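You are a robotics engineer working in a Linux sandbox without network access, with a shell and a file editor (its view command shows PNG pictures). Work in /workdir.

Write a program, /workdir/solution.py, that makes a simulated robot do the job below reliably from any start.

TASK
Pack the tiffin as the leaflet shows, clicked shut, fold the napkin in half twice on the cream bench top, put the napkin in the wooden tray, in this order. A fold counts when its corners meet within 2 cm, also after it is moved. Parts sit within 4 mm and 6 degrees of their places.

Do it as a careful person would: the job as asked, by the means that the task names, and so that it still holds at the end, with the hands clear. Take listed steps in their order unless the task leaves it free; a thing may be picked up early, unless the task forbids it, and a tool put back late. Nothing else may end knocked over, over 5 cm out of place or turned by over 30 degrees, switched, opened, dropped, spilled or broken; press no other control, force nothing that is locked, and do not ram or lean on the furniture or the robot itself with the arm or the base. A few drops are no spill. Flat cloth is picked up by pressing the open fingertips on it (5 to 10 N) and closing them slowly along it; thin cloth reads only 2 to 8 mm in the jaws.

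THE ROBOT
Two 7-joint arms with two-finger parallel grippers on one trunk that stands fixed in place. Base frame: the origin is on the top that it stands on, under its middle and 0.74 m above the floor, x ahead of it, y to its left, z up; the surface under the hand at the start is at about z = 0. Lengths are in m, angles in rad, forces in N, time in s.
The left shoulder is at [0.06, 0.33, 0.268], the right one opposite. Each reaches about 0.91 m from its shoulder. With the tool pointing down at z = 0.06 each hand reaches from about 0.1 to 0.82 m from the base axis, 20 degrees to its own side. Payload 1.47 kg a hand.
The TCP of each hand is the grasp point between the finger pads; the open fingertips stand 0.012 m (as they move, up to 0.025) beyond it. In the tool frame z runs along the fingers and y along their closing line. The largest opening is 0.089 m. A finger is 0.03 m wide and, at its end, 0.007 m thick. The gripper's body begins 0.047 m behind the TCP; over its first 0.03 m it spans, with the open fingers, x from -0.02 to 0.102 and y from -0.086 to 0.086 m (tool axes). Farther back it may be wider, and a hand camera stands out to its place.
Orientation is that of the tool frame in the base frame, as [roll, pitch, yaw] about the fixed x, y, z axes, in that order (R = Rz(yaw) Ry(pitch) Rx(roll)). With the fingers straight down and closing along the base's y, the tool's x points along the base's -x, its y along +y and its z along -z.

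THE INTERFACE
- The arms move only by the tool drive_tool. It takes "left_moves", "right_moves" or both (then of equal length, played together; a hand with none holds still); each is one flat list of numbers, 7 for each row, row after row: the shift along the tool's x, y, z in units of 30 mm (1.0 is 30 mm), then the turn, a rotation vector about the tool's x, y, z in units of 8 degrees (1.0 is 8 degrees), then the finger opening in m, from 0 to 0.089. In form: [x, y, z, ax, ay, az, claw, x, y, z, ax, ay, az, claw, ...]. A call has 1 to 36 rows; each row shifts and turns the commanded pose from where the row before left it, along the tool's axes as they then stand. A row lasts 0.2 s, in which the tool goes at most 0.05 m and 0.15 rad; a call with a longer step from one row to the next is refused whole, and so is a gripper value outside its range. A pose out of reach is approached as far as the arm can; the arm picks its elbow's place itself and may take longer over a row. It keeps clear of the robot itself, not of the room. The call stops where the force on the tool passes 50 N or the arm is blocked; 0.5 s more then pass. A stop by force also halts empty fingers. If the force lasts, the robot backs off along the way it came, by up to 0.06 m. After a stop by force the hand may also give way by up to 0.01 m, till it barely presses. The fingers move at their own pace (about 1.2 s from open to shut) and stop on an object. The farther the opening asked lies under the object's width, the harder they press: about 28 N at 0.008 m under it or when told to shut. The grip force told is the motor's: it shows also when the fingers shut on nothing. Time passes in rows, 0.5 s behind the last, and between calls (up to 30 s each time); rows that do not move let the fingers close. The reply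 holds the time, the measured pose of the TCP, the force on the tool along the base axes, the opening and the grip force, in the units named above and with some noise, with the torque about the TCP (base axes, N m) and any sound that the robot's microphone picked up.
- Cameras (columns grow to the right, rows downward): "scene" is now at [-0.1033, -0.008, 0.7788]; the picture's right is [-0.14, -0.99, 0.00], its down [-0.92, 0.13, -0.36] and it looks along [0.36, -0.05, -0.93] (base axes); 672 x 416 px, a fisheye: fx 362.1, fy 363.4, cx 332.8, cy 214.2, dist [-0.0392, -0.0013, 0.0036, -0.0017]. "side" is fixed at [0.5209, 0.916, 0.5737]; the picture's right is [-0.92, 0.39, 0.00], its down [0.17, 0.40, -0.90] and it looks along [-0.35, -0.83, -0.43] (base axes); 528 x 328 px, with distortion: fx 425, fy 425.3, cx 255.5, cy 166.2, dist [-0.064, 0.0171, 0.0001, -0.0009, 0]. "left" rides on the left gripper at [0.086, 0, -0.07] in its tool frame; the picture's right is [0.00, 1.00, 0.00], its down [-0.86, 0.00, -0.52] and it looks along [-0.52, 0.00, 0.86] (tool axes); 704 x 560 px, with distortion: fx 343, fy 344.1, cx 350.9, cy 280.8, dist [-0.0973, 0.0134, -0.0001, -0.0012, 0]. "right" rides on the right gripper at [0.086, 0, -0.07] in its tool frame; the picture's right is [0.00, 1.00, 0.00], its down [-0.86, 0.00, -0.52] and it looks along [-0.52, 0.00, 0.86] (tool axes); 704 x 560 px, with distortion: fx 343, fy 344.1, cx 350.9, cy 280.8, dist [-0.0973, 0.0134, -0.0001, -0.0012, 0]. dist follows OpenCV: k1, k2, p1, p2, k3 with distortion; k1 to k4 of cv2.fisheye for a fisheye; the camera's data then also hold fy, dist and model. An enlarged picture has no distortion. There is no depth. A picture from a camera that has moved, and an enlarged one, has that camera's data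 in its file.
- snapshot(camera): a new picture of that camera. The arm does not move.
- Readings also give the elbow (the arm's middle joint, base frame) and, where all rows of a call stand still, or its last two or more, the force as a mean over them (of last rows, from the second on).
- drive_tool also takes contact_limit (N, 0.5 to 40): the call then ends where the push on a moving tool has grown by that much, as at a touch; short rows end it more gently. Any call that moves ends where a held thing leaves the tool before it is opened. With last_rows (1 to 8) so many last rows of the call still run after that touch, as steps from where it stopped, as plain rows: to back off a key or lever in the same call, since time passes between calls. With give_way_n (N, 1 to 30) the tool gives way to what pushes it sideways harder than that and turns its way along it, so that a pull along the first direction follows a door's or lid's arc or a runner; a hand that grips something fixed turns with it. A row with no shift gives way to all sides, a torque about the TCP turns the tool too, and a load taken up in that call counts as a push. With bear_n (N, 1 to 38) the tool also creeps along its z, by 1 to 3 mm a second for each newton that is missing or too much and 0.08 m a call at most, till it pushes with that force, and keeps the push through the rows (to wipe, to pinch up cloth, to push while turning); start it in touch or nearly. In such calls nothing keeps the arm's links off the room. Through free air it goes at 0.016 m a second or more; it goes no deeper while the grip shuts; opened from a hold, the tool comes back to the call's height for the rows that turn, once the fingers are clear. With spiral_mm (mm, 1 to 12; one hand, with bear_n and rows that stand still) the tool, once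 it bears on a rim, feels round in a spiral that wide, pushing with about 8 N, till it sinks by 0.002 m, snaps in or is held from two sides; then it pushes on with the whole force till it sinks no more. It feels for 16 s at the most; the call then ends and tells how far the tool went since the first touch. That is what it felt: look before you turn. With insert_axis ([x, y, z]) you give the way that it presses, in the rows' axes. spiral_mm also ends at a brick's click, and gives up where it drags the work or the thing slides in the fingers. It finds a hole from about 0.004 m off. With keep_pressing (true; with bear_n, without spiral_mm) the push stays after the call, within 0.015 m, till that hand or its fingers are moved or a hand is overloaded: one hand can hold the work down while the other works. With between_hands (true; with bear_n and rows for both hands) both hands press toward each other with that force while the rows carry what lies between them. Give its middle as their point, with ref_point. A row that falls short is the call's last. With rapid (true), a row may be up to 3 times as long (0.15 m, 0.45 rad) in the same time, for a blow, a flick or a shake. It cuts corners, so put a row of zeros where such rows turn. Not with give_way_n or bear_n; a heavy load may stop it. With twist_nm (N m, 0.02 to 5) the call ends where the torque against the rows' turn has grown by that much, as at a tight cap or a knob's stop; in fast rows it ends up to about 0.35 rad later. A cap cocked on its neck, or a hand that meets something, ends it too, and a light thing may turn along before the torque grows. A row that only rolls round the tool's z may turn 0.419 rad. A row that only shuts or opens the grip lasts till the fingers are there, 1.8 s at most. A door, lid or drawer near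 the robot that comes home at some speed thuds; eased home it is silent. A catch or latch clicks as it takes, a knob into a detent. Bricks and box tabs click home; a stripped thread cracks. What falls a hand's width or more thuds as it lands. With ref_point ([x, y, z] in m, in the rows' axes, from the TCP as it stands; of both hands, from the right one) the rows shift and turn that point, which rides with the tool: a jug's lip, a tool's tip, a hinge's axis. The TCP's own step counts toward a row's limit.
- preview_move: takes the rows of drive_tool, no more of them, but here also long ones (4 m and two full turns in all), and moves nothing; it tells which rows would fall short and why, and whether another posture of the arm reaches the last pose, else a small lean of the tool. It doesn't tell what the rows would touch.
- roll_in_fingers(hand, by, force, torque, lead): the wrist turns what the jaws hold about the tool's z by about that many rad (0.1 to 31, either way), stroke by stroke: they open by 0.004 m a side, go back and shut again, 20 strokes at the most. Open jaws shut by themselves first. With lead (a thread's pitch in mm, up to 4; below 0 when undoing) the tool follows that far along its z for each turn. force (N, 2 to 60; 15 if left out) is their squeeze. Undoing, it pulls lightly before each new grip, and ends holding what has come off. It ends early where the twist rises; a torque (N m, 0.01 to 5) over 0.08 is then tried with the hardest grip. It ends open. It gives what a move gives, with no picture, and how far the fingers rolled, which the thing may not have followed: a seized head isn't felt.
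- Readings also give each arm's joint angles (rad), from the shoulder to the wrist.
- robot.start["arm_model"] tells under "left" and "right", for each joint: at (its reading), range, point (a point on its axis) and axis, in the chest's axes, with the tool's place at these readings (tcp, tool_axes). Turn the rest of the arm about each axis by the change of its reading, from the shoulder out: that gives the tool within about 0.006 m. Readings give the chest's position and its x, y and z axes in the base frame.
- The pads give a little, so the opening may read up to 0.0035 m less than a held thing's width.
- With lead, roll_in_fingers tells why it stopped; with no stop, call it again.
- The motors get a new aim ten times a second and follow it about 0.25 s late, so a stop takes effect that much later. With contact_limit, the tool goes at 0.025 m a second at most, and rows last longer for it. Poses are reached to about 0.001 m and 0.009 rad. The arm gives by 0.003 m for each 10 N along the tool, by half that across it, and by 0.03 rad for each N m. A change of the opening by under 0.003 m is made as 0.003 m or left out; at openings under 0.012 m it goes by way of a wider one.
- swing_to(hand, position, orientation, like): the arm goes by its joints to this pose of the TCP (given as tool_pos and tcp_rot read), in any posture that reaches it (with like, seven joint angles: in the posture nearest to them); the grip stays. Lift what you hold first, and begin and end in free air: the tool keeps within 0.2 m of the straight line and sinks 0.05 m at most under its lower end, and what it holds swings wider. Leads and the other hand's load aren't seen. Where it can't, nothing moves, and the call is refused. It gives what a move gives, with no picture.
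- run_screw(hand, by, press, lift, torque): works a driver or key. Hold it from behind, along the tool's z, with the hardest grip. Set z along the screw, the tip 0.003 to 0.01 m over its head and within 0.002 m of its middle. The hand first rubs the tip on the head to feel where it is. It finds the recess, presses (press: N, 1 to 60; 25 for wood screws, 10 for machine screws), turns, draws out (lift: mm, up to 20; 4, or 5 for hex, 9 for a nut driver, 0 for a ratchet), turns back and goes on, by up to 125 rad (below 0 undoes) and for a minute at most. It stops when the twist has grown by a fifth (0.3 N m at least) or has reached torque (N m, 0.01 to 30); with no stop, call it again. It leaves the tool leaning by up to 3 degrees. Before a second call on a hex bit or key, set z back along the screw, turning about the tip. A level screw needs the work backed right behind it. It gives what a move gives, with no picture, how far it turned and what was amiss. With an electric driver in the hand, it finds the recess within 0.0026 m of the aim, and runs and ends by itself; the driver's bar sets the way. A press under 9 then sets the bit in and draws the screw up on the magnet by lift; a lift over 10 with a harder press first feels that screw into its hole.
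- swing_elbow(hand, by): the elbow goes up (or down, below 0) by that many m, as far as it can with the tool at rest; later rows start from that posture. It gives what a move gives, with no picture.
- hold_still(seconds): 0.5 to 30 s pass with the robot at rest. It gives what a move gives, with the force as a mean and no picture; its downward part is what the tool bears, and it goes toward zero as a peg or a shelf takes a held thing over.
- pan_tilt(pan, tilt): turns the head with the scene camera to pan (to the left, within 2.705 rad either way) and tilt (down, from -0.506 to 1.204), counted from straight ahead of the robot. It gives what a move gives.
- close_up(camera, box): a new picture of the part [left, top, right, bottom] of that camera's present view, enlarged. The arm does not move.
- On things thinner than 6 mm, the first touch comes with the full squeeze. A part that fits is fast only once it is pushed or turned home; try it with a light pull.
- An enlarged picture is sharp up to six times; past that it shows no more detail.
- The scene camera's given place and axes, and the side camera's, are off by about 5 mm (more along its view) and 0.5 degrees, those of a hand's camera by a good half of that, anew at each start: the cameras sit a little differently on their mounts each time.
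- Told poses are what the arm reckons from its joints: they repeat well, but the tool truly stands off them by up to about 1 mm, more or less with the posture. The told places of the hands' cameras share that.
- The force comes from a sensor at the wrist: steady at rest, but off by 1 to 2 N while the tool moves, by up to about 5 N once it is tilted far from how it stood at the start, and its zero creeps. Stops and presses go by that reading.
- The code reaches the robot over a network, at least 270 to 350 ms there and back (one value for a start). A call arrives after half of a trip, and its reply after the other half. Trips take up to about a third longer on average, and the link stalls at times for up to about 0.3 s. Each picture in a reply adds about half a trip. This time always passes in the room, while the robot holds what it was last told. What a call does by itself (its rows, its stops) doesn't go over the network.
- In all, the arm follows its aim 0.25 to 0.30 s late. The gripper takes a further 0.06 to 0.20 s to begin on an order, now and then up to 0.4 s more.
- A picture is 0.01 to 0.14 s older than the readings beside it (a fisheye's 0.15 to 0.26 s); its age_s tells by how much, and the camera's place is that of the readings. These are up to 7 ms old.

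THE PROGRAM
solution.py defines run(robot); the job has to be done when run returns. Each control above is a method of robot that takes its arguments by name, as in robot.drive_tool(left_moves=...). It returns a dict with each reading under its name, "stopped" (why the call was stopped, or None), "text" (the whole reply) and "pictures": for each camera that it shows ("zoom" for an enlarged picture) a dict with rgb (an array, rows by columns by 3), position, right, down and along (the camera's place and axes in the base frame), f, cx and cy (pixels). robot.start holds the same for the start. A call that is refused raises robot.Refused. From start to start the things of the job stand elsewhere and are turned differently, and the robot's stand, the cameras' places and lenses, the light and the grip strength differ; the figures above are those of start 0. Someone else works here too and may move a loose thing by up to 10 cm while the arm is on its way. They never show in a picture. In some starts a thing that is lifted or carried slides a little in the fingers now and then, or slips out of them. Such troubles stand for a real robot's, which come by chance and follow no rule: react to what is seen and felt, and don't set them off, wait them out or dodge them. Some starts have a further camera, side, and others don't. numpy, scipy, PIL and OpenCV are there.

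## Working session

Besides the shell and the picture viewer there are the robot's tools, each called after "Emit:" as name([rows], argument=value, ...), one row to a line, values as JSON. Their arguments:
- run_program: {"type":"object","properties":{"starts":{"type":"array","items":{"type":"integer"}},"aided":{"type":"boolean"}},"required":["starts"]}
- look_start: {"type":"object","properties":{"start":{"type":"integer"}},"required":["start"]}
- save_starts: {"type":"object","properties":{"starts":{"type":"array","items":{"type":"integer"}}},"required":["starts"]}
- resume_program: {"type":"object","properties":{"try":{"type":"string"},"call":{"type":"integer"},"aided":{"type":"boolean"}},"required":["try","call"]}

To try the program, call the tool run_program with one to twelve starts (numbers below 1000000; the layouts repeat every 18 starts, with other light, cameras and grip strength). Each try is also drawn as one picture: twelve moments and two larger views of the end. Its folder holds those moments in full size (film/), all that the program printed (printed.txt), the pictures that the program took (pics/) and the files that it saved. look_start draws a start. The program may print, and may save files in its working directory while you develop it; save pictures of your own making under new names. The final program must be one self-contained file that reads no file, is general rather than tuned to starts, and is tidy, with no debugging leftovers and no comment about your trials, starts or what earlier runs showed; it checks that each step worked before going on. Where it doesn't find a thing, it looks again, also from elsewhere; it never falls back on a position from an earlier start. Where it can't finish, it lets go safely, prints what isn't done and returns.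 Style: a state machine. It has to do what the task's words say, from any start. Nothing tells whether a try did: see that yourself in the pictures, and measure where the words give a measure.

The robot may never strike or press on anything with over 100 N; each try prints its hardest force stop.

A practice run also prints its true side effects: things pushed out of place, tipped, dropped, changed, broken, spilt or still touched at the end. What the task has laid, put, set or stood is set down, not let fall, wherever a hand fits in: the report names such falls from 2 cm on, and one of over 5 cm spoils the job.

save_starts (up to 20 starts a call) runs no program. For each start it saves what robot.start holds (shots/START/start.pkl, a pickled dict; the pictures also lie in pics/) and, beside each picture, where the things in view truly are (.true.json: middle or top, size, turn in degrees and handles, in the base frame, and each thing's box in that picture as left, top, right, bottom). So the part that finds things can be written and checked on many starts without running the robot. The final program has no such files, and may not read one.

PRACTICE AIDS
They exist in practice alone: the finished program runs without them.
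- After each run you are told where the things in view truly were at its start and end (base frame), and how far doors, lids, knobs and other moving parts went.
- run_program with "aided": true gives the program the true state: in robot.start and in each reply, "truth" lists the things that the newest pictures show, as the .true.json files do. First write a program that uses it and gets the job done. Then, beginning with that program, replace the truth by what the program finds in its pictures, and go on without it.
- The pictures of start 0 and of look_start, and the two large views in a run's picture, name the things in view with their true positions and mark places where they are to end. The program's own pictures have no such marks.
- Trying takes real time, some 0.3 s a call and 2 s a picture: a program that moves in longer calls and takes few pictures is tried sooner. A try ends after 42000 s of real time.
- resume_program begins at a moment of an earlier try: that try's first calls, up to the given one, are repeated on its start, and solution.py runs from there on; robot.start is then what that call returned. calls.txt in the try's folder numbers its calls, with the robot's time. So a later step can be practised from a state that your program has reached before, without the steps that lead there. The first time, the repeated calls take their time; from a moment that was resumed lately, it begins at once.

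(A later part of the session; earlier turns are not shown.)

```bash
cd /workdir && cat src/30_move.py
```

```text
# ------------------------------------------------------------------ moving

OPEN = 0.089
CAMERA = np.array([0.086, 0.0, -0.07])
CAMERA_PITCH = 31 * DEG
REST = {'left': shift((0.33, 0.48, 0.38)) @ pointing(30 * DEG, 15 * DEG),
        'right': shift((0.42, -0.335, 0.56)) @ pointing(0, 30 * DEG)}

# Bodies are filled with balls: rows of x, y, z and radius.
NOBODY = np.array([[0, 0, 9.0, 0]])
MAST = np.array([[0, 0, 0.03, 0.055], [0, 0, 0.08, 0.04], [0.055, 0, 0.085, 0.03]]
                + [[-0.22 * (z - 0.08), 0, z, 0.025] for z in np.arange(0.12, 0.7, 0.04)])
PALM = np.array([[0, y, -0.071, 0.024] for y in (-0.03, 0, 0.03)]
                + [[0, y, -0.1, 0.03] for y in (-0.023, 0.023)]
                + [[0, y, -0.132, 0.036] for y in (-0.015, 0.015)]
                + [[0.088, 0, -0.073, 0.021], [0.058, 0, -0.1, 0.013], [-0.045, 0, -0.1, 0.018],
                   [-0.045, 0, -0.125, 0.018], [0, 0, -0.17, 0.043], [0, 0, -0.21, 0.046], [0, 0, -0.255, 0.05]])
KNUCKLES = np.array([[0, y, -0.06, 0.016] for y in (-0.072, 0.072)])


def hand_balls(width):
    tip, half = finger_length(width), width / 2
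    finger = [[x, half + 0.0035, tip - 0.0035, 0.0035] for x in (-0.006, 0.006)]
    finger += [[x, half + 0.005, tip - back, 0.005] for x in (-0.01, 0, 0.01) for back in (0.014, 0.024)]
    finger += [[x, half + 0.007, tip - 0.038, 0.008] for x in (-0.008, 0.008)]
    finger += [[0, half + 0.012, tip - 0.058, 0.015], [0, 0.8 * half + 0.03, tip - 0.07, 0.014],
               [0, 0.6 * half + 0.046, tip - 0.082, 0.014]]
    return np.vstack([finger, np.array(finger) * [1, -1, 1, 1], PALM])


def balls_at(centres, radii):
    return np.concatenate([centres, np.broadcast_to(radii, centres.shape[:-1])[..., None]], -1)


def moved_balls(frame, balls):
    return balls_at(apply(frame, balls[:, :3]), balls[:, 3])


def joined(*bodies):
    return np.concatenate(bodies, -2)


def ball_gap(first, second):
    a, b = first[..., :3], second[..., :3]
    squares = norm(a)[..., None] ** 2 + norm(b)[..., None, :] ** 2 - 2 * a @ b.swapaxes(-1, -2)
    return (np.sqrt(abs(squares)) - first[..., 3:] - second[..., None, :, 3]).min((-1, -2))


def in_pieces(ways, step, angle):
    """Ways, which are lists of poses, cut alike into short, straight pieces."""
    ways = [np.broadcast_arrays(*way) for way in ways]
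    fine = [[way[0]] for way in ways]
    for goals in list(zip(*ways))[1:]:
        starts = [way[-1] for way in fine]
        count = max(max(apart(a, b).max() / step, norm(spin_of(inverse(a) @ b)).max() / angle)
                    for a, b in zip(starts, goals))
        for way, start, goal in zip(fine, starts, goals):
            way += [blend(start, goal, share) for share in np.linspace(0, 1, int(count) + 2)[1:]]
    return fine


def choices(*values):
    """Every combination of the values, as one flat array for each of them."""
    return [some.ravel() for some in np.meshgrid(*values, indexing='ij')]


def best_of(gaps, merits, complaint):
    """The number of the choice with the most merit among those that have clearance."""
    if not (gaps > 0).any():
        raise Setback(complaint)
    return np.where(gaps > 0, merits, -np.inf).argmax()


def outside(aside, above):
    """The distance from a body's side and top taken together, below 0 inside it."""
    return np.hypot(np.maximum(aside, 0), np.maximum(above, 0)) + np.minimum(np.maximum(aside, above), 0)


def local(frame, points):
    return np.moveaxis(apply(inverse(frame), points), -1, 0)


def as_moves(rows):
    """Each arm's rows of (pose, opening) in the robot's own form."""
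    moves = {}
    for arm, some in rows.items():
        goals = np.array([arm.aim] + [goal for goal, _ in some])
        steps = inverse(goals[:-1]) @ goals[1:]
        moves[arm.name + '_moves'] = np.c_[place_of(steps) / 0.03, spin_of(steps) / (8 * DEG),
                                           [opening for _, opening in some]]
    return moves


class Room:
    """What the arms must keep clear of: the bench, upright tubes, the tray, the leaflet and the walls."""

    def __init__(self):
        self.tubes = {'stands': [(0, 0, -1, 0.056, 0.012), (0.06, 0.33, -1, 0.065, 0.012),
                                 (0.06, -0.33, -1, 0.065, 0.012)]}
        self.leaflet = self.tray = self.board = None
        self.front, self.right = 0.64, -0.44

    def gaps(self, points, ignore=()):
        gaps = [self.front - points[..., 0], points[..., 1] - self.right]
        for x, y, inner, outer, top in (tube for name in self.tubes if name not in ignore for tube in self.tubes[name]):
            away = np.hypot(points[..., 0] - x, points[..., 1] - y)
            gaps.append(outside(np.maximum(away - outer, inner - away), points[..., 2] - top))
        if self.tray is not None and 'tray' not in ignore:
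            x, y, z = local(self.tray, points)
            beyond = outside(abs(x) - TRAY_HALF, abs(y) - TRAY_HALF)
            gaps.append(outside(np.maximum(beyond, -beyond - TRAY_WALL), z - TRAY_TOP))
        if self.leaflet is not None:
            x, y, z = local(self.leaflet, points)
            before = z * np.sin(LEAFLET_LEAN) - x * np.cos(LEAFLET_LEAN)
            gaps.append(np.max([before, abs(y) - LEAFLET_HALF, z - LEAFLET_TOP], axis=0))
        return np.min(gaps, axis=0)

    def gap(self, balls, ignore=()):
        over_bench = np.where(balls[..., 3] < 0.012, 1.0, balls[..., 2] - BOARD_TOP)
        return (np.minimum(self.gaps(balls[..., :3], ignore), over_bench) - balls[..., 3]).min(-1)

    def free_top(self, points, ignore=()):
        """How far points on the bench lie from everything that stands on it."""
        gaps = [self.gaps(points * [1, 1, 0], ignore)]
        for name, frame, half in (('tray', self.tray, (TRAY_HALF, TRAY_HALF)), ('board', self.board, BOARD_HALF)):
            if frame is not None and name not in ignore:
                x, y, _ = local(frame, points)
                gaps.append(outside(abs(x) - half[0], abs(y) - half[1]))
        return np.min(gaps, axis=0)


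class Arm:
    """One arm: its kinematics, its newest readings and the pose that it was last told."""

    def __init__(self, name, start):
        model, chest = start['arm_model'][name], np.array(start['chest position'])
        self.name = name
        self.at, self.limits = np.array(model['at']), np.array(model['range']) + [0.1, -0.1]
        self.pivots, self.axes = np.array(model['point']) + chest, unit(np.array(model['axis']))
        self.tool = pose(model['tcp'] + chest, Rotation.from_matrix(np.array(model['tool_axes']).T).as_matrix())
        self.shoulder, self.sense = self.pivots[0], np.sign(self.axes[0, 2])
        self.read(start)
        self.aim, self.opening = self.pose, min(self.width, OPEN)
        self.load = np.zeros((0, 4))

    def read(self, reply):
        value = {key[len(self.name) + 1:]: reply[key] for key in reply if key.startswith(self.name + '_')}
        self.pose = pose(value['tool_pos'], Rotation.from_euler('xyz', value['tcp_rot']).as_matrix())
        self.joints, self.force = np.array(value['joint angles']), np.array(value['force'])
        self.width = value['grip_width']

    def chain(self, joints):
        """The tool pose, and a point and the direction of each joint's axis."""
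        turns = turn(self.axes, joints - self.at)
        turns[..., :3, 3] = self.pivots - np.einsum('...ij,...j', turns[..., :3, :3], self.pivots)
        for i in range(1, 7):
            turns[..., i, :, :] = turns[..., i - 1, :, :] @ turns[..., i, :, :]
        pivots, axes = (np.einsum('...ij,...j', turns[..., :3, :3], some) for some in (self.pivots, self.axes))
        return turns[..., 6, :, :] @ self.tool, pivots + place_of(turns), axes

    def solve(self, goals, seeds):
        """Joint angles near the seeds for a row of goals, and which of them reach their goal."""
        joints, missed, busy = seeds.copy(), np.ones(len(seeds)), np.arange(len(seeds))
        for _ in range(30):
            tool, pivots, axes = self.chain(joints[busy])
            error = np.c_[place_of(goals[busy]) - place_of(tool), 0.3 * spin_of(goals[busy] @ inverse(tool))]
            effects = np.concatenate([np.cross(axes, place_of(tool)[:, None] - pivots), 0.3 * axes], -1)
            weights = np.linalg.solve(effects.swapaxes(1, 2) @ effects + 1e-4 * np.eye(6), error[..., None])
            step = (effects @ weights)[..., 0]
            size, missed[busy] = abs(step).max(1), norm(error)
            joints[busy] = np.clip(joints[busy] + step / np.maximum(1, 2 * size[:, None]), *self.limits.T)
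            busy = busy[size > 0.004]
            if not len(busy):
                break
        return joints, missed < 0.002

    def seeds(self, goals, swing):
        """Rough joint angles for a row of goals, with the elbow swung aside so far."""
        wrists = apply(goals, -0.2 * Z) - self.shoulder
        near = norm(wrists[:, :2]) < 0.27
        seeds = np.array([0, 0, 0, 2.0, 0, 1.1, 0]) + np.outer(near, [0, -0.5, 0, 0.6, 0, 0, 0])
        seeds[:, 2] = swing * (0.6 + 0.3 * near)
        seeds[:, 0] = self.sense * heading(wrists) - seeds[:, 2]
        seeds[:, 6] = np.clip(self.sense * yaw_of(inverse(self.chain(seeds)[0]) @ goals), -2.8, 2.8)
        return seeds

    def balls(self, joints, width):
        """Balls for the column, the upper arm, the forearm, the open knuckles, and the hand with its load."""
        tool, pivots, axes = self.chain(joints)
        (shoulder, bend, elbow, wrist), axes = np.moveaxis(pivots, -2, 0)[1:5], np.moveaxis(axes, -2, 0)
        forward, inward = axes[4] * np.sign((axes[4] * (wrist - elbow)).sum(-1, keepdims=True)), self.sense * axes[1]
        column = [shoulder * [1, 1, 0] + z * Z for z in (0.03, 0.08, 0.13, 0.18, 0.23)]
        column += [shoulder + side * inward for side in (-0.04, 0, 0.05, 0.095)]
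        upper = [shoulder + share * (bend - shoulder) + side * inward
                 for share, side in ((0.2, 0.095), (0.4, 0.07), (0.5, 0), (0.7, 0), (0.9, 0))]
        upper += [elbow + side * axes[3] for side in (-0.035, 0.035)]
        fore = [wrist - back * forward for back in (0.14, 0.2, 0.26)]
        fore += [wrist - back * forward + side * axes[5] for back in (0, 0.07) for side in (-0.035, 0.035)]
        return (balls_at(np.stack(column, -2), 0.051), balls_at(np.stack(upper, -2), [0.052] * 5 + [0.06] * 2),
                balls_at(np.stack(fore, -2), 0.05), moved_balls(tool, KNUCKLES),
                moved_balls(tool, np.vstack([hand_balls(width), self.load])))

    def body(self, joints=None, width=None):
        return joined(*(self.balls(self.joints, self.width) if joints is None else self.balls(joints, width)))


class Mover:
    """Plans and makes the moves of both arms."""

    def __init__(self, robot):
        self.robot = robot
        self.arms = self.left, self.right = Arm('left', robot.start), Arm('right', robot.start)
        self.room = Room()
        self.heard, self.aloof = '', 0.02

    def call(self, control, **arguments):
        try:
            reply = getattr(self.robot, control)(**arguments)
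        except self.robot.Refused as refusal:
            raise Setback(f'{control} was refused: {refusal}') from None
        for arm in self.arms:
            if arm.name + '_tool_pos' in reply:
                arm.read(reply)
        self.heard += ' '.join(line for line in reply['text'].splitlines() if line.startswith('heard'))
        return reply

    def other(self, arm):
        return self.right if arm is self.left else self.left

    def gap(self, arm, joints, width, ignore, partner):
        """The least clearance of the arm in these postures; its hand may come closer than its links."""
        column, upper, fore, knuckles, hand = arm.balls(joints, width)
        links, wide = joined(upper, fore), joined(knuckles, hand)
        return np.min([self.room.gap(hand, ignore), self.room.gap(links) - 0.01,
                       ball_gap(wide, joined(column, upper)) - 0.02, ball_gap(wide, MAST) - 0.012,
                       ball_gap(links, MAST) - 0.015, ball_gap(fore, column) + 0.01,
                       ball_gap(joined(column, links, wide), partner) - self.aloof], axis=0)

    def trace(self, arm, way, width, ignore=(), partner=None, enough=0.015):
        """Follows a way whose poses are rows of choices. Gives each choice's clearance and joint angles."""
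        way = np.array([goals if goals.ndim == 3 else goals[None] for goals in way])
        partner = self.other(arm).body() if partner is None else partner
        partner = np.broadcast_to(partner, way.shape[:2] + partner.shape[-2:])
        best, traces = np.full(way.shape[1], -1.0), np.zeros(way.shape[:2] + (7,))
        for swing in (0, 1, -1):
            gaps, joints = np.where(best < enough, 1.0, -1.0), np.zeros_like(traces)
            for i, goals in enumerate(way):
                live = gaps > np.maximum(best, 0)
                if not live.any():
                    break
                seeds = joints[i - 1, live] if i else arm.seeds(goals[live], swing)
                joints[i, live], reached = arm.solve(goals[live], seeds)
                found = np.where(reached, self.gap(arm, joints[i, live], width, ignore, partner[i, live]), -1)
                gaps[live] = np.minimum(gaps[live], found)
            better = gaps > np.where(best > 0, best + 0.003, 0)
            best[better], traces[:, better] = gaps[better], joints[:, better]
        return best, traces

    def plan(self, arm, way, width, ignore=(), partner=None):
        """For each choice of way: its clearance, below 0 where there is none, and the posture to begin in."""
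        gaps, traces = self.trace(arm, in_pieces([way], 0.08, 0.5)[0], width, ignore, partner)
        return gaps, traces[0]

    def plan_both(self, ways, width, ignore=()):
        """The same for both arms moving side by side."""
        left_way, right_way = map(np.array, in_pieces(ways, 0.1, 0.6))
        gaps, left = self.trace(self.left, left_way, width, ignore, NOBODY)
        live, right = gaps > 0, np.zeros_like(left)
        both, right[:, live] = self.trace(self.right, right_way[:, live], width, ignore,
                                          self.left.body(left[:, live], width))
        gaps[live] = np.minimum(gaps[live], both)
        return gaps, np.stack([left[0], right[0]], 1)

    def choose(self, way, width, merits, complaint, ignore=()):
        """The arm, the best choice of way for it and the posture to begin in. The other arm goes to rest."""
        plans = [self.plan(arm, way, width, ignore, self.resting_body(self.other(arm))) for arm in self.arms]
        gaps, postures = map(np.array, zip(*plans))
        busy = np.array([[0.005 * (apart(arm.pose, REST[arm.name]) > 0.01)] for arm in self.arms])
        which, best = divmod(best_of(gaps, merits + np.minimum(gaps, 0.015) + busy, complaint), gaps.shape[1])
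        self.rest(self.arms[1 - which])
        return self.arms[which], best, postures[which, best]

    def rows(self, rows, **options):
        """Plays rows of (pose, opening) for one arm or both. Tells whether a touch ended them."""
        moves = as_moves(rows)
        stopped = None
        for first in range(0, len(next(iter(moves.values()))), 36):
            part = {key: some[first:first + 36].ravel().tolist() for key, some in moves.items()}
            stopped = self.call('drive_tool', **part, **options)['stopped']
            for arm, some in rows.items():
                arm.aim, arm.opening = some[:first + 36][-1]
            if stopped:
                break
        missed = any(apart(arm.pose, arm.aim) > 0.01 for arm in rows)
        if stopped or missed or 'bear_n' in options:
            for arm in rows:
                arm.aim = shift(-0.0003 * arm.force) @ arm.pose
        return self.judge(stopped, missed and 'bear_n' not in options, touch='contact_limit' in options)

    @staticmethod
    def judge(stopped, missed, touch=False):
        if stopped and 'left the tool' in stopped:
            raise Slipped('it slipped out of the fingers')
        if stopped and touch and 'force on the tool changed' in stopped:
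            return True
        if stopped or missed:
            raise Setback(f'a move fell short ({stopped or "out of reach"})')
        return False

    def drive(self, ways, step=0.035, **options):
        """Moves one arm or both in straight lines through their goals, side by side."""
        fine = in_pieces([[arm.aim, *way] for arm, way in ways.items()], step, 0.12)
        return self.rows({arm: [(goal, arm.opening) for goal in way[1:]] for arm, way in zip(ways, fine)}, **options)

    def go(self, arm, *goals, **options):
        return self.drive({arm: goals}, **options)

    def lift(self, arm, height, **options):
        return self.go(arm, raised(arm.aim, height), **options)

    def feel(self, arm, goal, force=4, step=0.002):
        """Creeps to the goal. Tells whether the hand touched something on the way."""
        return self.go(arm, goal, step=step, contact_limit=force)

    def grip(self, arm, opening):
        if opening != arm.opening:
            self.rows({arm: [(arm.aim, opening)] * 2})

    def swing(self, arm, goal, joints):
        """Moves by the joints. Tells whether the robot agreed to it."""
        angles = Rotation.from_matrix(goal[:3, :3]).as_euler('xyz')
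        try:
            reply = self.call('swing_to', hand=arm.name, position=goal[:3, 3].tolist(),
                              orientation=angles.tolist(), like=joints.tolist())
        except Setback:
            return False
        missed = apart(arm.pose, goal) > 0.01
        arm.aim = arm.pose if missed or reply['stopped'] else goal
        self.judge(reply['stopped'], missed)
        return True

    def swing_stops(self, arm, first, last, margin, ignore):
        """The postures that split a swing into pieces that keep near their lines; None if it isn't clear."""
        count = int(abs(last - first).max() / 0.07) + 3
        way = np.linspace(first, last, count)
        margins = np.minimum(0.002 * np.minimum(np.arange(count), np.arange(count)[::-1]) - 0.004, margin)
        if (self.gap(arm, way, arm.opening, ignore, self.other(arm).body()) < margins)[1:-1].any():
            return None
        tools = place_of(arm.chain(way)[0])
        bulge = norm(np.cross(tools - tools[0], unit(tools[-1] - tools[0]))).max()
        sag = min(tools[0, 2], tools[-1, 2]) - tools[:, 2].min()
        return list(np.linspace(first, last, int(max(bulge / 0.12, sag / 0.03)) + 2)[1:])

    def routes(self, arm, goal, joints, ignore):
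        """Clear ways to the goal, the plainest first: how far to rise, the postures to swing to, how far to sink."""
        heights, partner = np.array([0, 0.05, 0.1, 0.16, 0.24]), self.other(arm).body()
        ends = []
        for frame, posture in ((arm.pose, arm.joints), (goal, joints)):
            postures, reached = arm.solve(raised(frame, heights), np.tile(posture, (5, 1)))
            clear = (reached & (self.gap(arm, postures, arm.opening, ignore, partner) > -0.005)) | (heights == 0)
            ends.append(list(zip(heights, postures[np.logical_and.accumulate(clear)])))
        pairs = sorted(product(*ends), key=lambda pair: pair[0][0] + pair[1][0])
        detours = np.random.default_rng(0).normal(size=(40, 7)) * np.linspace(0.15, 0.7, 40)[:, None]
        for margin, asides in ((0.02, [None]), (0.01, [None]), (0.01, detours), (0.002, [None])):
            for aside, ((rise, first), (drop, last)) in product(asides, pairs[::1 if len(asides) == 1 else 4]):
                vias = [] if aside is None else [np.clip((first + last) / 2 + aside, *arm.limits.T)]
                legs = [self.swing_stops(arm, a, b, margin, ignore) for a, b in zip([first] + vias, vias + [last])]
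                if None not in legs:
                    yield rise, sum(legs, []), drop

    def travel(self, arm, goal, joints=None, ignore=()):
        """Swings to the goal through free air, by another way where one is refused."""
        if joints is None:
            (gap,), (joints,) = self.plan(arm, [goal], arm.opening, ignore)
            if gap <= 0:
                raise Setback('a pose is out of reach')
        for tried in range(6):
            route = next(islice(self.routes(arm, goal, joints, ignore), tried * tried, None), None)
            if route is None:
                break
            rise, postures, drop = route
            if rise:
                self.lift(arm, rise)
            goals = [arm.chain(posture)[0] for posture in postures[:-1]] + [raised(goal, drop)]
            if all(self.swing(arm, *stop) for stop in zip(goals, postures)):
                if drop:
                    self.go(arm, goal)
                return
        raise Setback('there is no clear way for the arm')

    def rest(self, arm):
        if apart(arm.pose, REST[arm.name]) > 0.01:
            self.travel(arm, REST[arm.name])

    def resting_body(self, arm):
        goals = REST[arm.name][None]
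        return arm.body(arm.solve(goals, arm.seeds(goals, 0))[0][0], OPEN)


def viewing(point, yaw, distance, lean):
    """The tool pose whose camera stands on the yaw side of the point and looks at it, leaning so far."""
    eye = upright(point, yaw) @ shift(vector(distance * np.sin(lean), 0, distance * np.cos(lean)))
    return eye @ pointing(0, CAMERA_PITCH - lean - 13 * DEG) @ shift(-CAMERA)
```

```bash
cd /workdir && cat src/60_napkin.py src/35_eyes.py
```

```text
# ------------------------------------------------------ folding the napkin
# A hem's frame lies in its middle, with x across the cloth. A pin is the place between the
# fingertips, with x out toward the hem. Ways are rows of (across, height) in a hem's frame.

CORNERS = upright((0, -SIDE / 2), 0), upright((0, SIDE / 2), -np.pi / 2)
SIDES = (-1, -1), (1, 1), (1, -1)
HALF, NIP, SPREAD_DEPTH = 0.128, 0.032, 0.048
END_DEPTH, END_INSET, END_NIP = 0.026, 0.062, 0.042
CREASE_DEPTH, CREASE_NIP = 0.032, 0.05
HANG = (-0.06, 0.3)
SPREAD = [(-0.06, 0.26), (0.215, 0.05)]
ALOFT = (0.15, 0.2)
FOLD = [(0.19, 0.15), (0.045, 0.03), (0.022, 0.008)]
STOW = [(0.19, 0.17), (0.185, 0.135), (0.045, 0.025), (CREASE_DEPTH, 0.012)]


def pin_on(hem, across, height=0.0, roll=0.0, aside=0.0):
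    return hem @ upright(vector(across, aside, height), np.pi) @ turn(Y, roll)


def pin_at(corner, index, depth):
    """Where to pinch the edge that runs off a hem's first or second corner."""
    hem = raised(corner.pose, -corner.pose[2, 3]) @ inverse(CORNERS[index])
    return pin_on(hem, depth, aside=(2 * index - 1) * HALF)


def hem_between(first, second):
    return upright((first + second) * [0.5, 0.5, 0], heading(second - first) - np.pi / 2)


def jaws(pin, side, width=0.0, height=0.0, roll=0.0, lag=0.0):
    """The tool pose with the fingertips along the pin's x; with a lag of 1 the inner one is on the pin."""
    frame = raised(pin, height) @ turn(Y, roll) @ shift(vector(lag * width / 2, 0))
    return by_tips(frame @ pointing(side * np.pi / 2), width)


def eased(arm, pin):
    """The pin leaning toward a far shoulder and away from the other arm's column; level on the bench."""
    point = place_of(pin)
    inward, off = (arm.shoulder - point) * [1, 1, 0], (point - arm.shoulder * [1, -1, 0]) * [1, 1, 0]
    lean = (unit(inward) * np.clip(3 * (norm(inward) - 0.45), 0, 0.6)[..., None]
            + unit(off) * np.clip(3 * (0.24 - norm(off)), 0, 0.25)[..., None])
    return shift(point) @ spin(np.cross(Z, lean) * np.clip(point[..., 2:] / 0.05 - 0.3, 0, 1)) @ turn_of(pin)


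class Folder:
    """Spreads the napkin, folds it and carries it."""

    def __init__(self, mover, eyes):
        self.mover, self.eyes, self.room = mover, eyes, mover.room
        self.sites = {}

    def pinch(self, holds, width, **manner):
        """Bears on the cloth at each hand's pin and side, and closes the fingers along it."""
        def poses(opening, height):
            return {arm: jaws(*hold, opening, height, **manner) for arm, hold in holds.items()}
        self.mover.drive({arm: [poses(width, 0.03)[arm], poses(width, 0.006)[arm]] for arm in holds}, step=0.018)
        widths = [width] * 7 + [*np.linspace(width, 0.012, int(width / 0.004)), 0, 0, 0]
        self.mover.rows({arm: [(poses(some, 0.006)[arm], some) for some in widths] for arm in holds}, bear_n=7.5)
        self.mover.rows({arm: [(goal, 0)] * 3 for arm, goal in poses(0, 0.008).items()})
        self.note('w', [arm.width for arm in holds])
        if min(arm.width for arm in holds) < 0.001:
            raise Setback('the fingers closed on no cloth')

    def midway(self, camera, corner, index):
        """The corner once more, by the stripes halfway along its edge in an enlarged picture."""
        origin = (0.115, 0.001)[::1 - 2 * index]
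        middle = apply(corner.pose, (*np.add(origin, 0.03), 0))
        return Gingham(self.eyes.close_up(camera, middle, 0.06), middle, 0.08).face(corner.pose, corner.hems, origin)

    def look_down(self, point, radius, distance, height=0.002):
        self.mover.rest(self.mover.left)
        view = self.eyes.look_at(self.mover.right, point, radius, distance)
        return Gingham(view, point, radius, height)

    def inspect(self):
        """Looks down on the napkin. Gives its picture and its flat corners."""
        gingham = self.look_down(self.middle, 0.27, 0.42)
        self.middle = gingham.cloth().mean(0) * [1, 1, 0]
        return gingham, [corner for corner in gingham.corners()[:4] if corner.score > 0.65]

    def over_site(self, site, sides, points, half=HALF):
        """Both arms' ways along the points, so far to either side of the site's middle."""
        splay = np.maximum(HALF - half, 0) / 0.15
        return [[jaws(eased(arm, pin_on(site, *point, aside=end * half) @ turn(X, end * splay)), side)
                 for point in points] for arm, end, side in zip(self.mover.arms, (-1, 1), sides)]

    def over_pins(self, pins, sides, heights):
        return [[jaws(eased(arm, raised(pin, height)), side, NIP) for height in heights]
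                for arm, pin, side in zip(self.mover.arms, pins, sides)]

    def best_site(self, sides):
        """Where the spread sheet has most room, with the hands' cameras on these sides."""
        outline = np.vstack([rectangle(0.085 * X, half, SIDE / 2, 12)[:, :3] for half in (0.09, 0.03)])
        x, y, yaw = choices(np.arange(0.14, 0.48, 0.015), self.room.tray[1, 3] + np.arange(0.1, 0.6, 0.015),
                            np.arange(-160, -30, 10) * DEG)
        sites = upright(vector(x, y), yaw)
        sites = sites[self.room.free_top(apply(sites, 0.085 * X)) > 0.08]
        room = np.minimum(self.room.free_top(apply(sites, outline)).min(1), 0.02)
        sites, room = sites[np.argsort(-room)[:600]], np.sort(room)[::-1][:600]
        gaps = self.mover.plan_both(self.over_site(sites, sides, [HANG, *SPREAD, ALOFT, *FOLD]), NIP)[0]
        merits = np.where(gaps > 0, np.minimum(gaps, 0.02) + room + 0.02, -1)
        return sites[merits.argmax()], merits.max()

    def both(self, ways, **options):
        return self.mover.drive(dict(zip(self.mover.arms, ways)), **options)

    def round_trip(self, site, sides, pins, points):
        """Both arms' ways from the site to the pins, and back along the points with the cloth."""
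        ways = zip(self.over_site(site, sides, [HANG]), self.over_pins(pins, sides, (0.2, 0, 0.2)),
                   self.over_site(site, sides, points[:1], np.minimum(apart(*pins) / 2, HALF)),
                   self.over_site(site, sides, points))
        return [sum(way, []) for way in ways]

    def reach_for(self, pins, merits, points, ignore):
        """Brings both hands over the best of these pairs of pins, by way of the site. Gives its number."""
        mover, plans = self.mover, []
        for sides in SIDES:
            site, merit = self.sites.get(sides) or self.sites.setdefault(sides, self.best_site(sides))
            gaps = mover.plan_both(self.over_pins(pins, sides, [0]), NIP + 0.006, ignore)[0]
            some = np.argsort(np.where(gaps > 0, -merits - np.minimum(gaps, 0.02), np.inf))[:300]
            gaps, postures = mover.plan_both(self.round_trip(site, sides, pins[:, some], points), NIP, ignore)
            plans += [(merit + merits[i] + 3 * min(gap, 0.012), i, site, sides, posture)
                      for i, gap, posture in zip(some, gaps, postures) if gap > 0.002 and merit > 0]
        if not plans:
            raise Setback('the hands find no room to take the napkin')
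        _, best, self.site, self.sides, postures = max(plans, key=lambda plan: plan[0])
        mover.rest(mover.left)
        mover.rows({arm: [(arm.aim, NIP)] * 2 for arm in mover.arms})
        for i in (1, 0):
            mover.travel(mover.arms[i], self.over_site(self.site, self.sides, [HANG])[i][0], postures[i])
        self.note('site', mm(self.site[:2, 3]), round(yaw_of(self.site) / DEG), self.sides)
        self.both(self.over_pins(pins[:, best], self.sides, [0.2, 0.12]))
        return best

    def move_along(self, points, **options):
        return self.both(self.over_site(self.site, self.sides, points, self.half), **options)

    def trail(self, pins, points):
        """Pinches the napkin, draws it taut at the first point and lays it down along the others."""
        arms = self.mover.arms
        self.pinch(dict(zip(arms, zip(pins, self.sides))), NIP)
        self.both(self.over_pins(pins, self.sides, [0.2]), step=0.03)
        self.half = min(apart(*pins) / 2, HALF - 0.005)
        self.move_along(points[:1], step=0.03)
        self.half = HALF + 0.015
        taut = self.move_along(points[:1], step=0.001, contact_limit=2.5)
        span = norm(np.subtract(*(apply(arm.pose, finger_length(0) * Z) for arm in arms)))
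        self.half = min(span / 2 - 0.002, HALF + 0.003)
        self.note('hang', taut, round(span / 2, 4))
        self.move_along(points, step=0.015)
        onward = points[-1][0] + np.sign(points[-1][0] - points[-2][0]) * 0.012, points[-1][1]
        ways = self.over_site(self.site, self.sides, [onward], self.half)
        self.mover.rows({arm: [(arm.aim, 0.012), *[(way[0], NIP)] * 4] for arm, way in zip(arms, ways)})
        self.move_along([(onward[0], 0.1), ALOFT, HANG])
        self.middle = apply(self.site, 0.1 * X)
        return taut

    def spread(self, gingham, corners, ignore):
        """Hangs the napkin from two points at its edge, a little below two corners if it can, and lays it out."""
        dice, points = np.random.default_rng(0), gingham.rim(0.02)
        ends = dice.choice(points[self.room.free_top(points, ignore) > 0.02], (2, 150000))
        across = ends[1] - ends[0]
        keep = (norm(across) > 0.11) & (norm(across) < 0.32) & (abs(wrap(heading(across) + 0.5)) < 2)
        ends, across = ends[:, keep], across[keep]
        twists, leans = dice.uniform([[[-0.7]], [[-0.15]]], [[[0.7]], [[0.45]]], (2, 2, len(across)))
        pins = upright(ends, heading(across) + np.pi / 2 + twists) @ turn(X, leans * [[-1], [1]])
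        deep = gingham.at(apply(pins, (SPREAD_DEPTH - 0.012) * X), gingham.mask().astype(np.float32))
        merits = np.minimum(norm(across), 0.25) + (0.02 * deep - 0.01 * twists ** 2 - 0.06 * leans ** 2).sum(0)
        for i, some in enumerate(pins):
            ideals = [pin_at(corner, i, SPREAD_DEPTH) for corner in corners]
            misses = [np.hypot(2 * apart(some, ideal), 0.1 * wrap(yaw_of(some) - yaw_of(ideal))) for ideal in ideals]
            merits -= np.min([np.full_like(merits, 0.2), *misses], axis=0)
        keep = np.argsort(-merits)[:2500]
        pins = pins[:, keep]
        points = [HANG, *SPREAD]
        self.trail(pins[:, self.reach_for(pins, merits[keep], points, ignore)], points)

    def first_fold(self, pair):
        """Lifts the napkin by the middles of two edges, so that its halves hang together, and lays it down."""
        points = [ALOFT, *FOLD]
        *leans, inset = choices((0, 0.2, 0.4), (0, 0.2, 0.4), (0, 0.012))
        manners = [shift(vector(0, end * inset)) @ turn(X, end * lean) for end, lean in zip((-1, 1), leans)]
        pins = np.array([pin_at(corner, i, SIDE / 2) @ manners[i] for i, corner in enumerate(pair)])
        best = self.reach_for(pins, -0.03 * sum(leans) - 0.5 * inset, points, ())
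        held = [self.midway(arm.name, corner, i) for i, (arm, corner) in enumerate(zip(self.mover.arms, pair))]
        self.note('mid', [round(float(k.score), 2) for k in held], mm([apply(inverse(a.pose), place_of(pin_at(b, i, SIDE / 2)))[:2] for i, (a, b) in enumerate(zip(pair, held))]), [l[best] for l in leans])
        self.trail([pin_at(corner, i, SIDE / 2) @ manners[i][best] for i, corner in enumerate(held)], points)
        self.sheet = self.site
        self.look_down(apply(self.site, 0.085 * X), 0.2, 0.32)
        self.note('done')

    def take(self, way, pins, sides, width, roll, merits, complaint, ignore=()):
        """Sweeps the edge at the best of the pins into the fingers, to go on that way. Gives the arm and the choice."""
        way = [jaws(pins, sides, width, 0.1, lag=1), jaws(pins, sides, width, lag=1), *way]
        arm, best, posture = self.mover.choose(way, width, merits, complaint, ignore)
        self.mover.grip(arm, width)
        self.mover.travel(arm, way[0][best], posture)
        self.pinch({arm: (pins[best], sides[best])}, width, roll=roll, lag=1)
        return arm, best

    def second_fold(self):
        """Pinches both layers at one end and lays them on the other end."""
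        corners = np.array([place_of(top.pose) + place_of(low.pose) for top, low in zip(self.tops, self.unders)]) / 2
        ends, sides = choices((0, 1), (1, -1))
        hems = upright(corners * [1, 1, 0], yaw_of(self.sheet)) @ upright(END_INSET * X, np.array([1, -1]) * np.pi / 2)
        pins, landings = pin_on(hems[ends], END_DEPTH), pin_on(hems[1 - ends], END_DEPTH)
        heights = np.sin(np.linspace(0, np.pi, 9)[1:])
        shares = (1 - np.cos(np.linspace(0, np.pi, 9)[1:])) / 2
        arc = [jaws(shift(share * (place_of(landings) - place_of(pins))) @ pins, sides, 0, 0.01 + 0.105 * height)
               for share, height in zip(shares, heights)]
        arm, best = self.take(arc + [jaws(landings, -sides, 0.06, 0.01)], pins, sides, END_NIP, 2 * DEG, 0,
                              'there is no room for the second fold')
        self.mover.go(arm, *[goals[best] for goals in arc], step=0.015)
        self.note('over', arm.name, ends[best], sides[best])
        self.mover.rows({arm: [(arm.aim, width) for width in (0.02, 0.04, 0.06, 0.075, 0.075, 0.075)]})
        self.mover.lift(arm, 0.1)
        end = ends[best]
        self.crease = hems[1 - end] @ upright(SIDE / 2 * X, np.pi)
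        self.middle = apply(self.crease, 0.075 * X)
        gingham = self.look_down(self.middle, 0.14, 0.28, 0.004)
        self.top = gingham.face(self.tops[1 - end].pose, self.unders[end].hems[::-1])
        self.note('done2', round(float(self.top.score), 2), mm(gingham.overhang(self.top)), mm(apply(inverse(self.sheet), place_of(self.top.pose))[:2]))
        x, y, _ = local(self.crease, gingham.cloth())
        self.crease = self.crease @ shift((np.quantile(x[abs(y) < 0.03], 0.005), 0))
        self.note('crease', mm(np.quantile(x[abs(y) < 0.03], 0.005)))

    def stow(self):
        """Takes the folded napkin by its thick crease and trails it into the tray."""
        yaws, sides = choices(np.arange(4) * np.pi / 2, (1, -1))
        places = self.room.tray @ turn(Z, yaws) @ shift((-0.064, 0, TRAY_FLOOR))
        creases = np.broadcast_to(self.crease, places.shape)
        way = [jaws(pin_on(creases, *point), sides) for point in ((0.05, 0.07), (0.09, 0.18))]
        way += [jaws(pin_on(places, *point), sides) for point in STOW]
        arm, best = self.take(way + [jaws(pin_on(places, CREASE_DEPTH), sides, 0.04, 0.012)], pin_on(creases, CREASE_DEPTH),
                              sides, CREASE_NIP, 2.5 * DEG, -0.004 * abs(wrap(yaw_of(places) - yaw_of(creases))),
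                              'there is no way to the tray')
        self.mover.go(arm, *[goals[best] for goals in way[:3]], step=0.025)
        self.note('hung', arm.name)
        self.mover.go(arm, *[goals[best] for goals in way[3:]], step=0.012)
        pin = pin_on(places[best], *STOW[-1])
        self.mover.rows({arm: [(jaws(pin, sides[best], width), width) for width in (0.012, 0.025, 0.04, 0.04, 0.04)]})
        self.mover.lift(arm, 0.1)
        self.middle = apply(places[best], 0.075 * X)
        gingham = self.look_down(self.middle, 0.14, 0.28, TRAY_FLOOR + 0.004)
        top = gingham.face(places[best] @ inverse(self.crease) @ self.top.pose, self.top.hems)
        self.note('done3', round(float(top.score), 2), mm(gingham.overhang(top)))

def bench_colour(view):
    """The colour of the brighter, nearly colourless half of the picture."""
    colours = view.rgb[::4, ::4].reshape(-1, 3).astype(float)
    colours = colours[colours.min(1) > 0.6 * colours.max(1)]
    return np.median(colours[colours.sum(1) >= np.median(colours.sum(1))], axis=0)


class Eyes:
    """Takes pictures, and knows how each camera sits on its mount and tints what it sees."""

    def __init__(self, mover):
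        self.mover = mover
        self.mounts = {name: np.zeros(6) for name in ('left', 'right', 'scene')}
        self.whites = {}
        self.plain = {name: self.view(name, mover.robot.start['pictures'][name]) for name in ('left', 'right')}

    def carrier(self, camera):
        return {'left': self.mover.left.pose, 'right': self.mover.right.pose, 'scene': np.eye(4)}[camera]

    def view(self, camera, picture):
        arms = self.mover.left, self.mover.right
        cover = [MAST[:3]] + [arm.body()[:-len(arm.load) or None] for arm in arms]
        load = np.vstack([moved_balls(arm.pose, arm.load) for arm in arms])
        view = View(picture, self.carrier(camera), self.mounts[camera], np.vstack(cover), load)
        view.white = self.whites.setdefault(camera, bench_colour(view))
        return view

    def look(self, camera):
        self.plain[camera] = self.view(camera, self.mover.call('snapshot', camera=camera)['pictures'][camera])
        return self.plain[camera]

    def close_up(self, camera, point, radius):
        """An enlarged picture of the ball around this point."""
        plain = self.plain[camera]
        point = apply(plain.carrier @ inverse(self.carrier(camera)), point)
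        size = np.array(plain.rgb.shape[1::-1])
        half = np.clip(radius * plain.scale(point), 45, size.min() / 2 - 1)
        middle = np.clip(plain.project(point), half, size - half)
        box = [int(value) for value in (*(middle - half), *(middle + half))]
        return self.view(camera, self.mover.call('close_up', camera=camera, box=box)['pictures']['zoom'])

    def look_at(self, arm, point, radius, distance=0.3, lean=10 * DEG, yaw=None):
        """Brings the hand's camera over the point and takes an enlarged picture."""
        yaw = yaw_of(arm.pose) if yaw is None else yaw
        farther, aside = choices((0, 0.06), np.arange(-180, 180, 20) * DEG)
        goals = viewing(point, yaw + aside, distance + farther, lean)
        gaps, postures = self.mover.plan(arm, [goals], arm.opening)
        best = best_of(gaps, np.minimum(gaps, 0.02) - 0.01 * abs(aside) - 0.2 * farther, 'the camera cannot get there')
        self.mover.travel(arm, goals[best], postures[best])
        return self.close_up(arm.name, point, radius)
```

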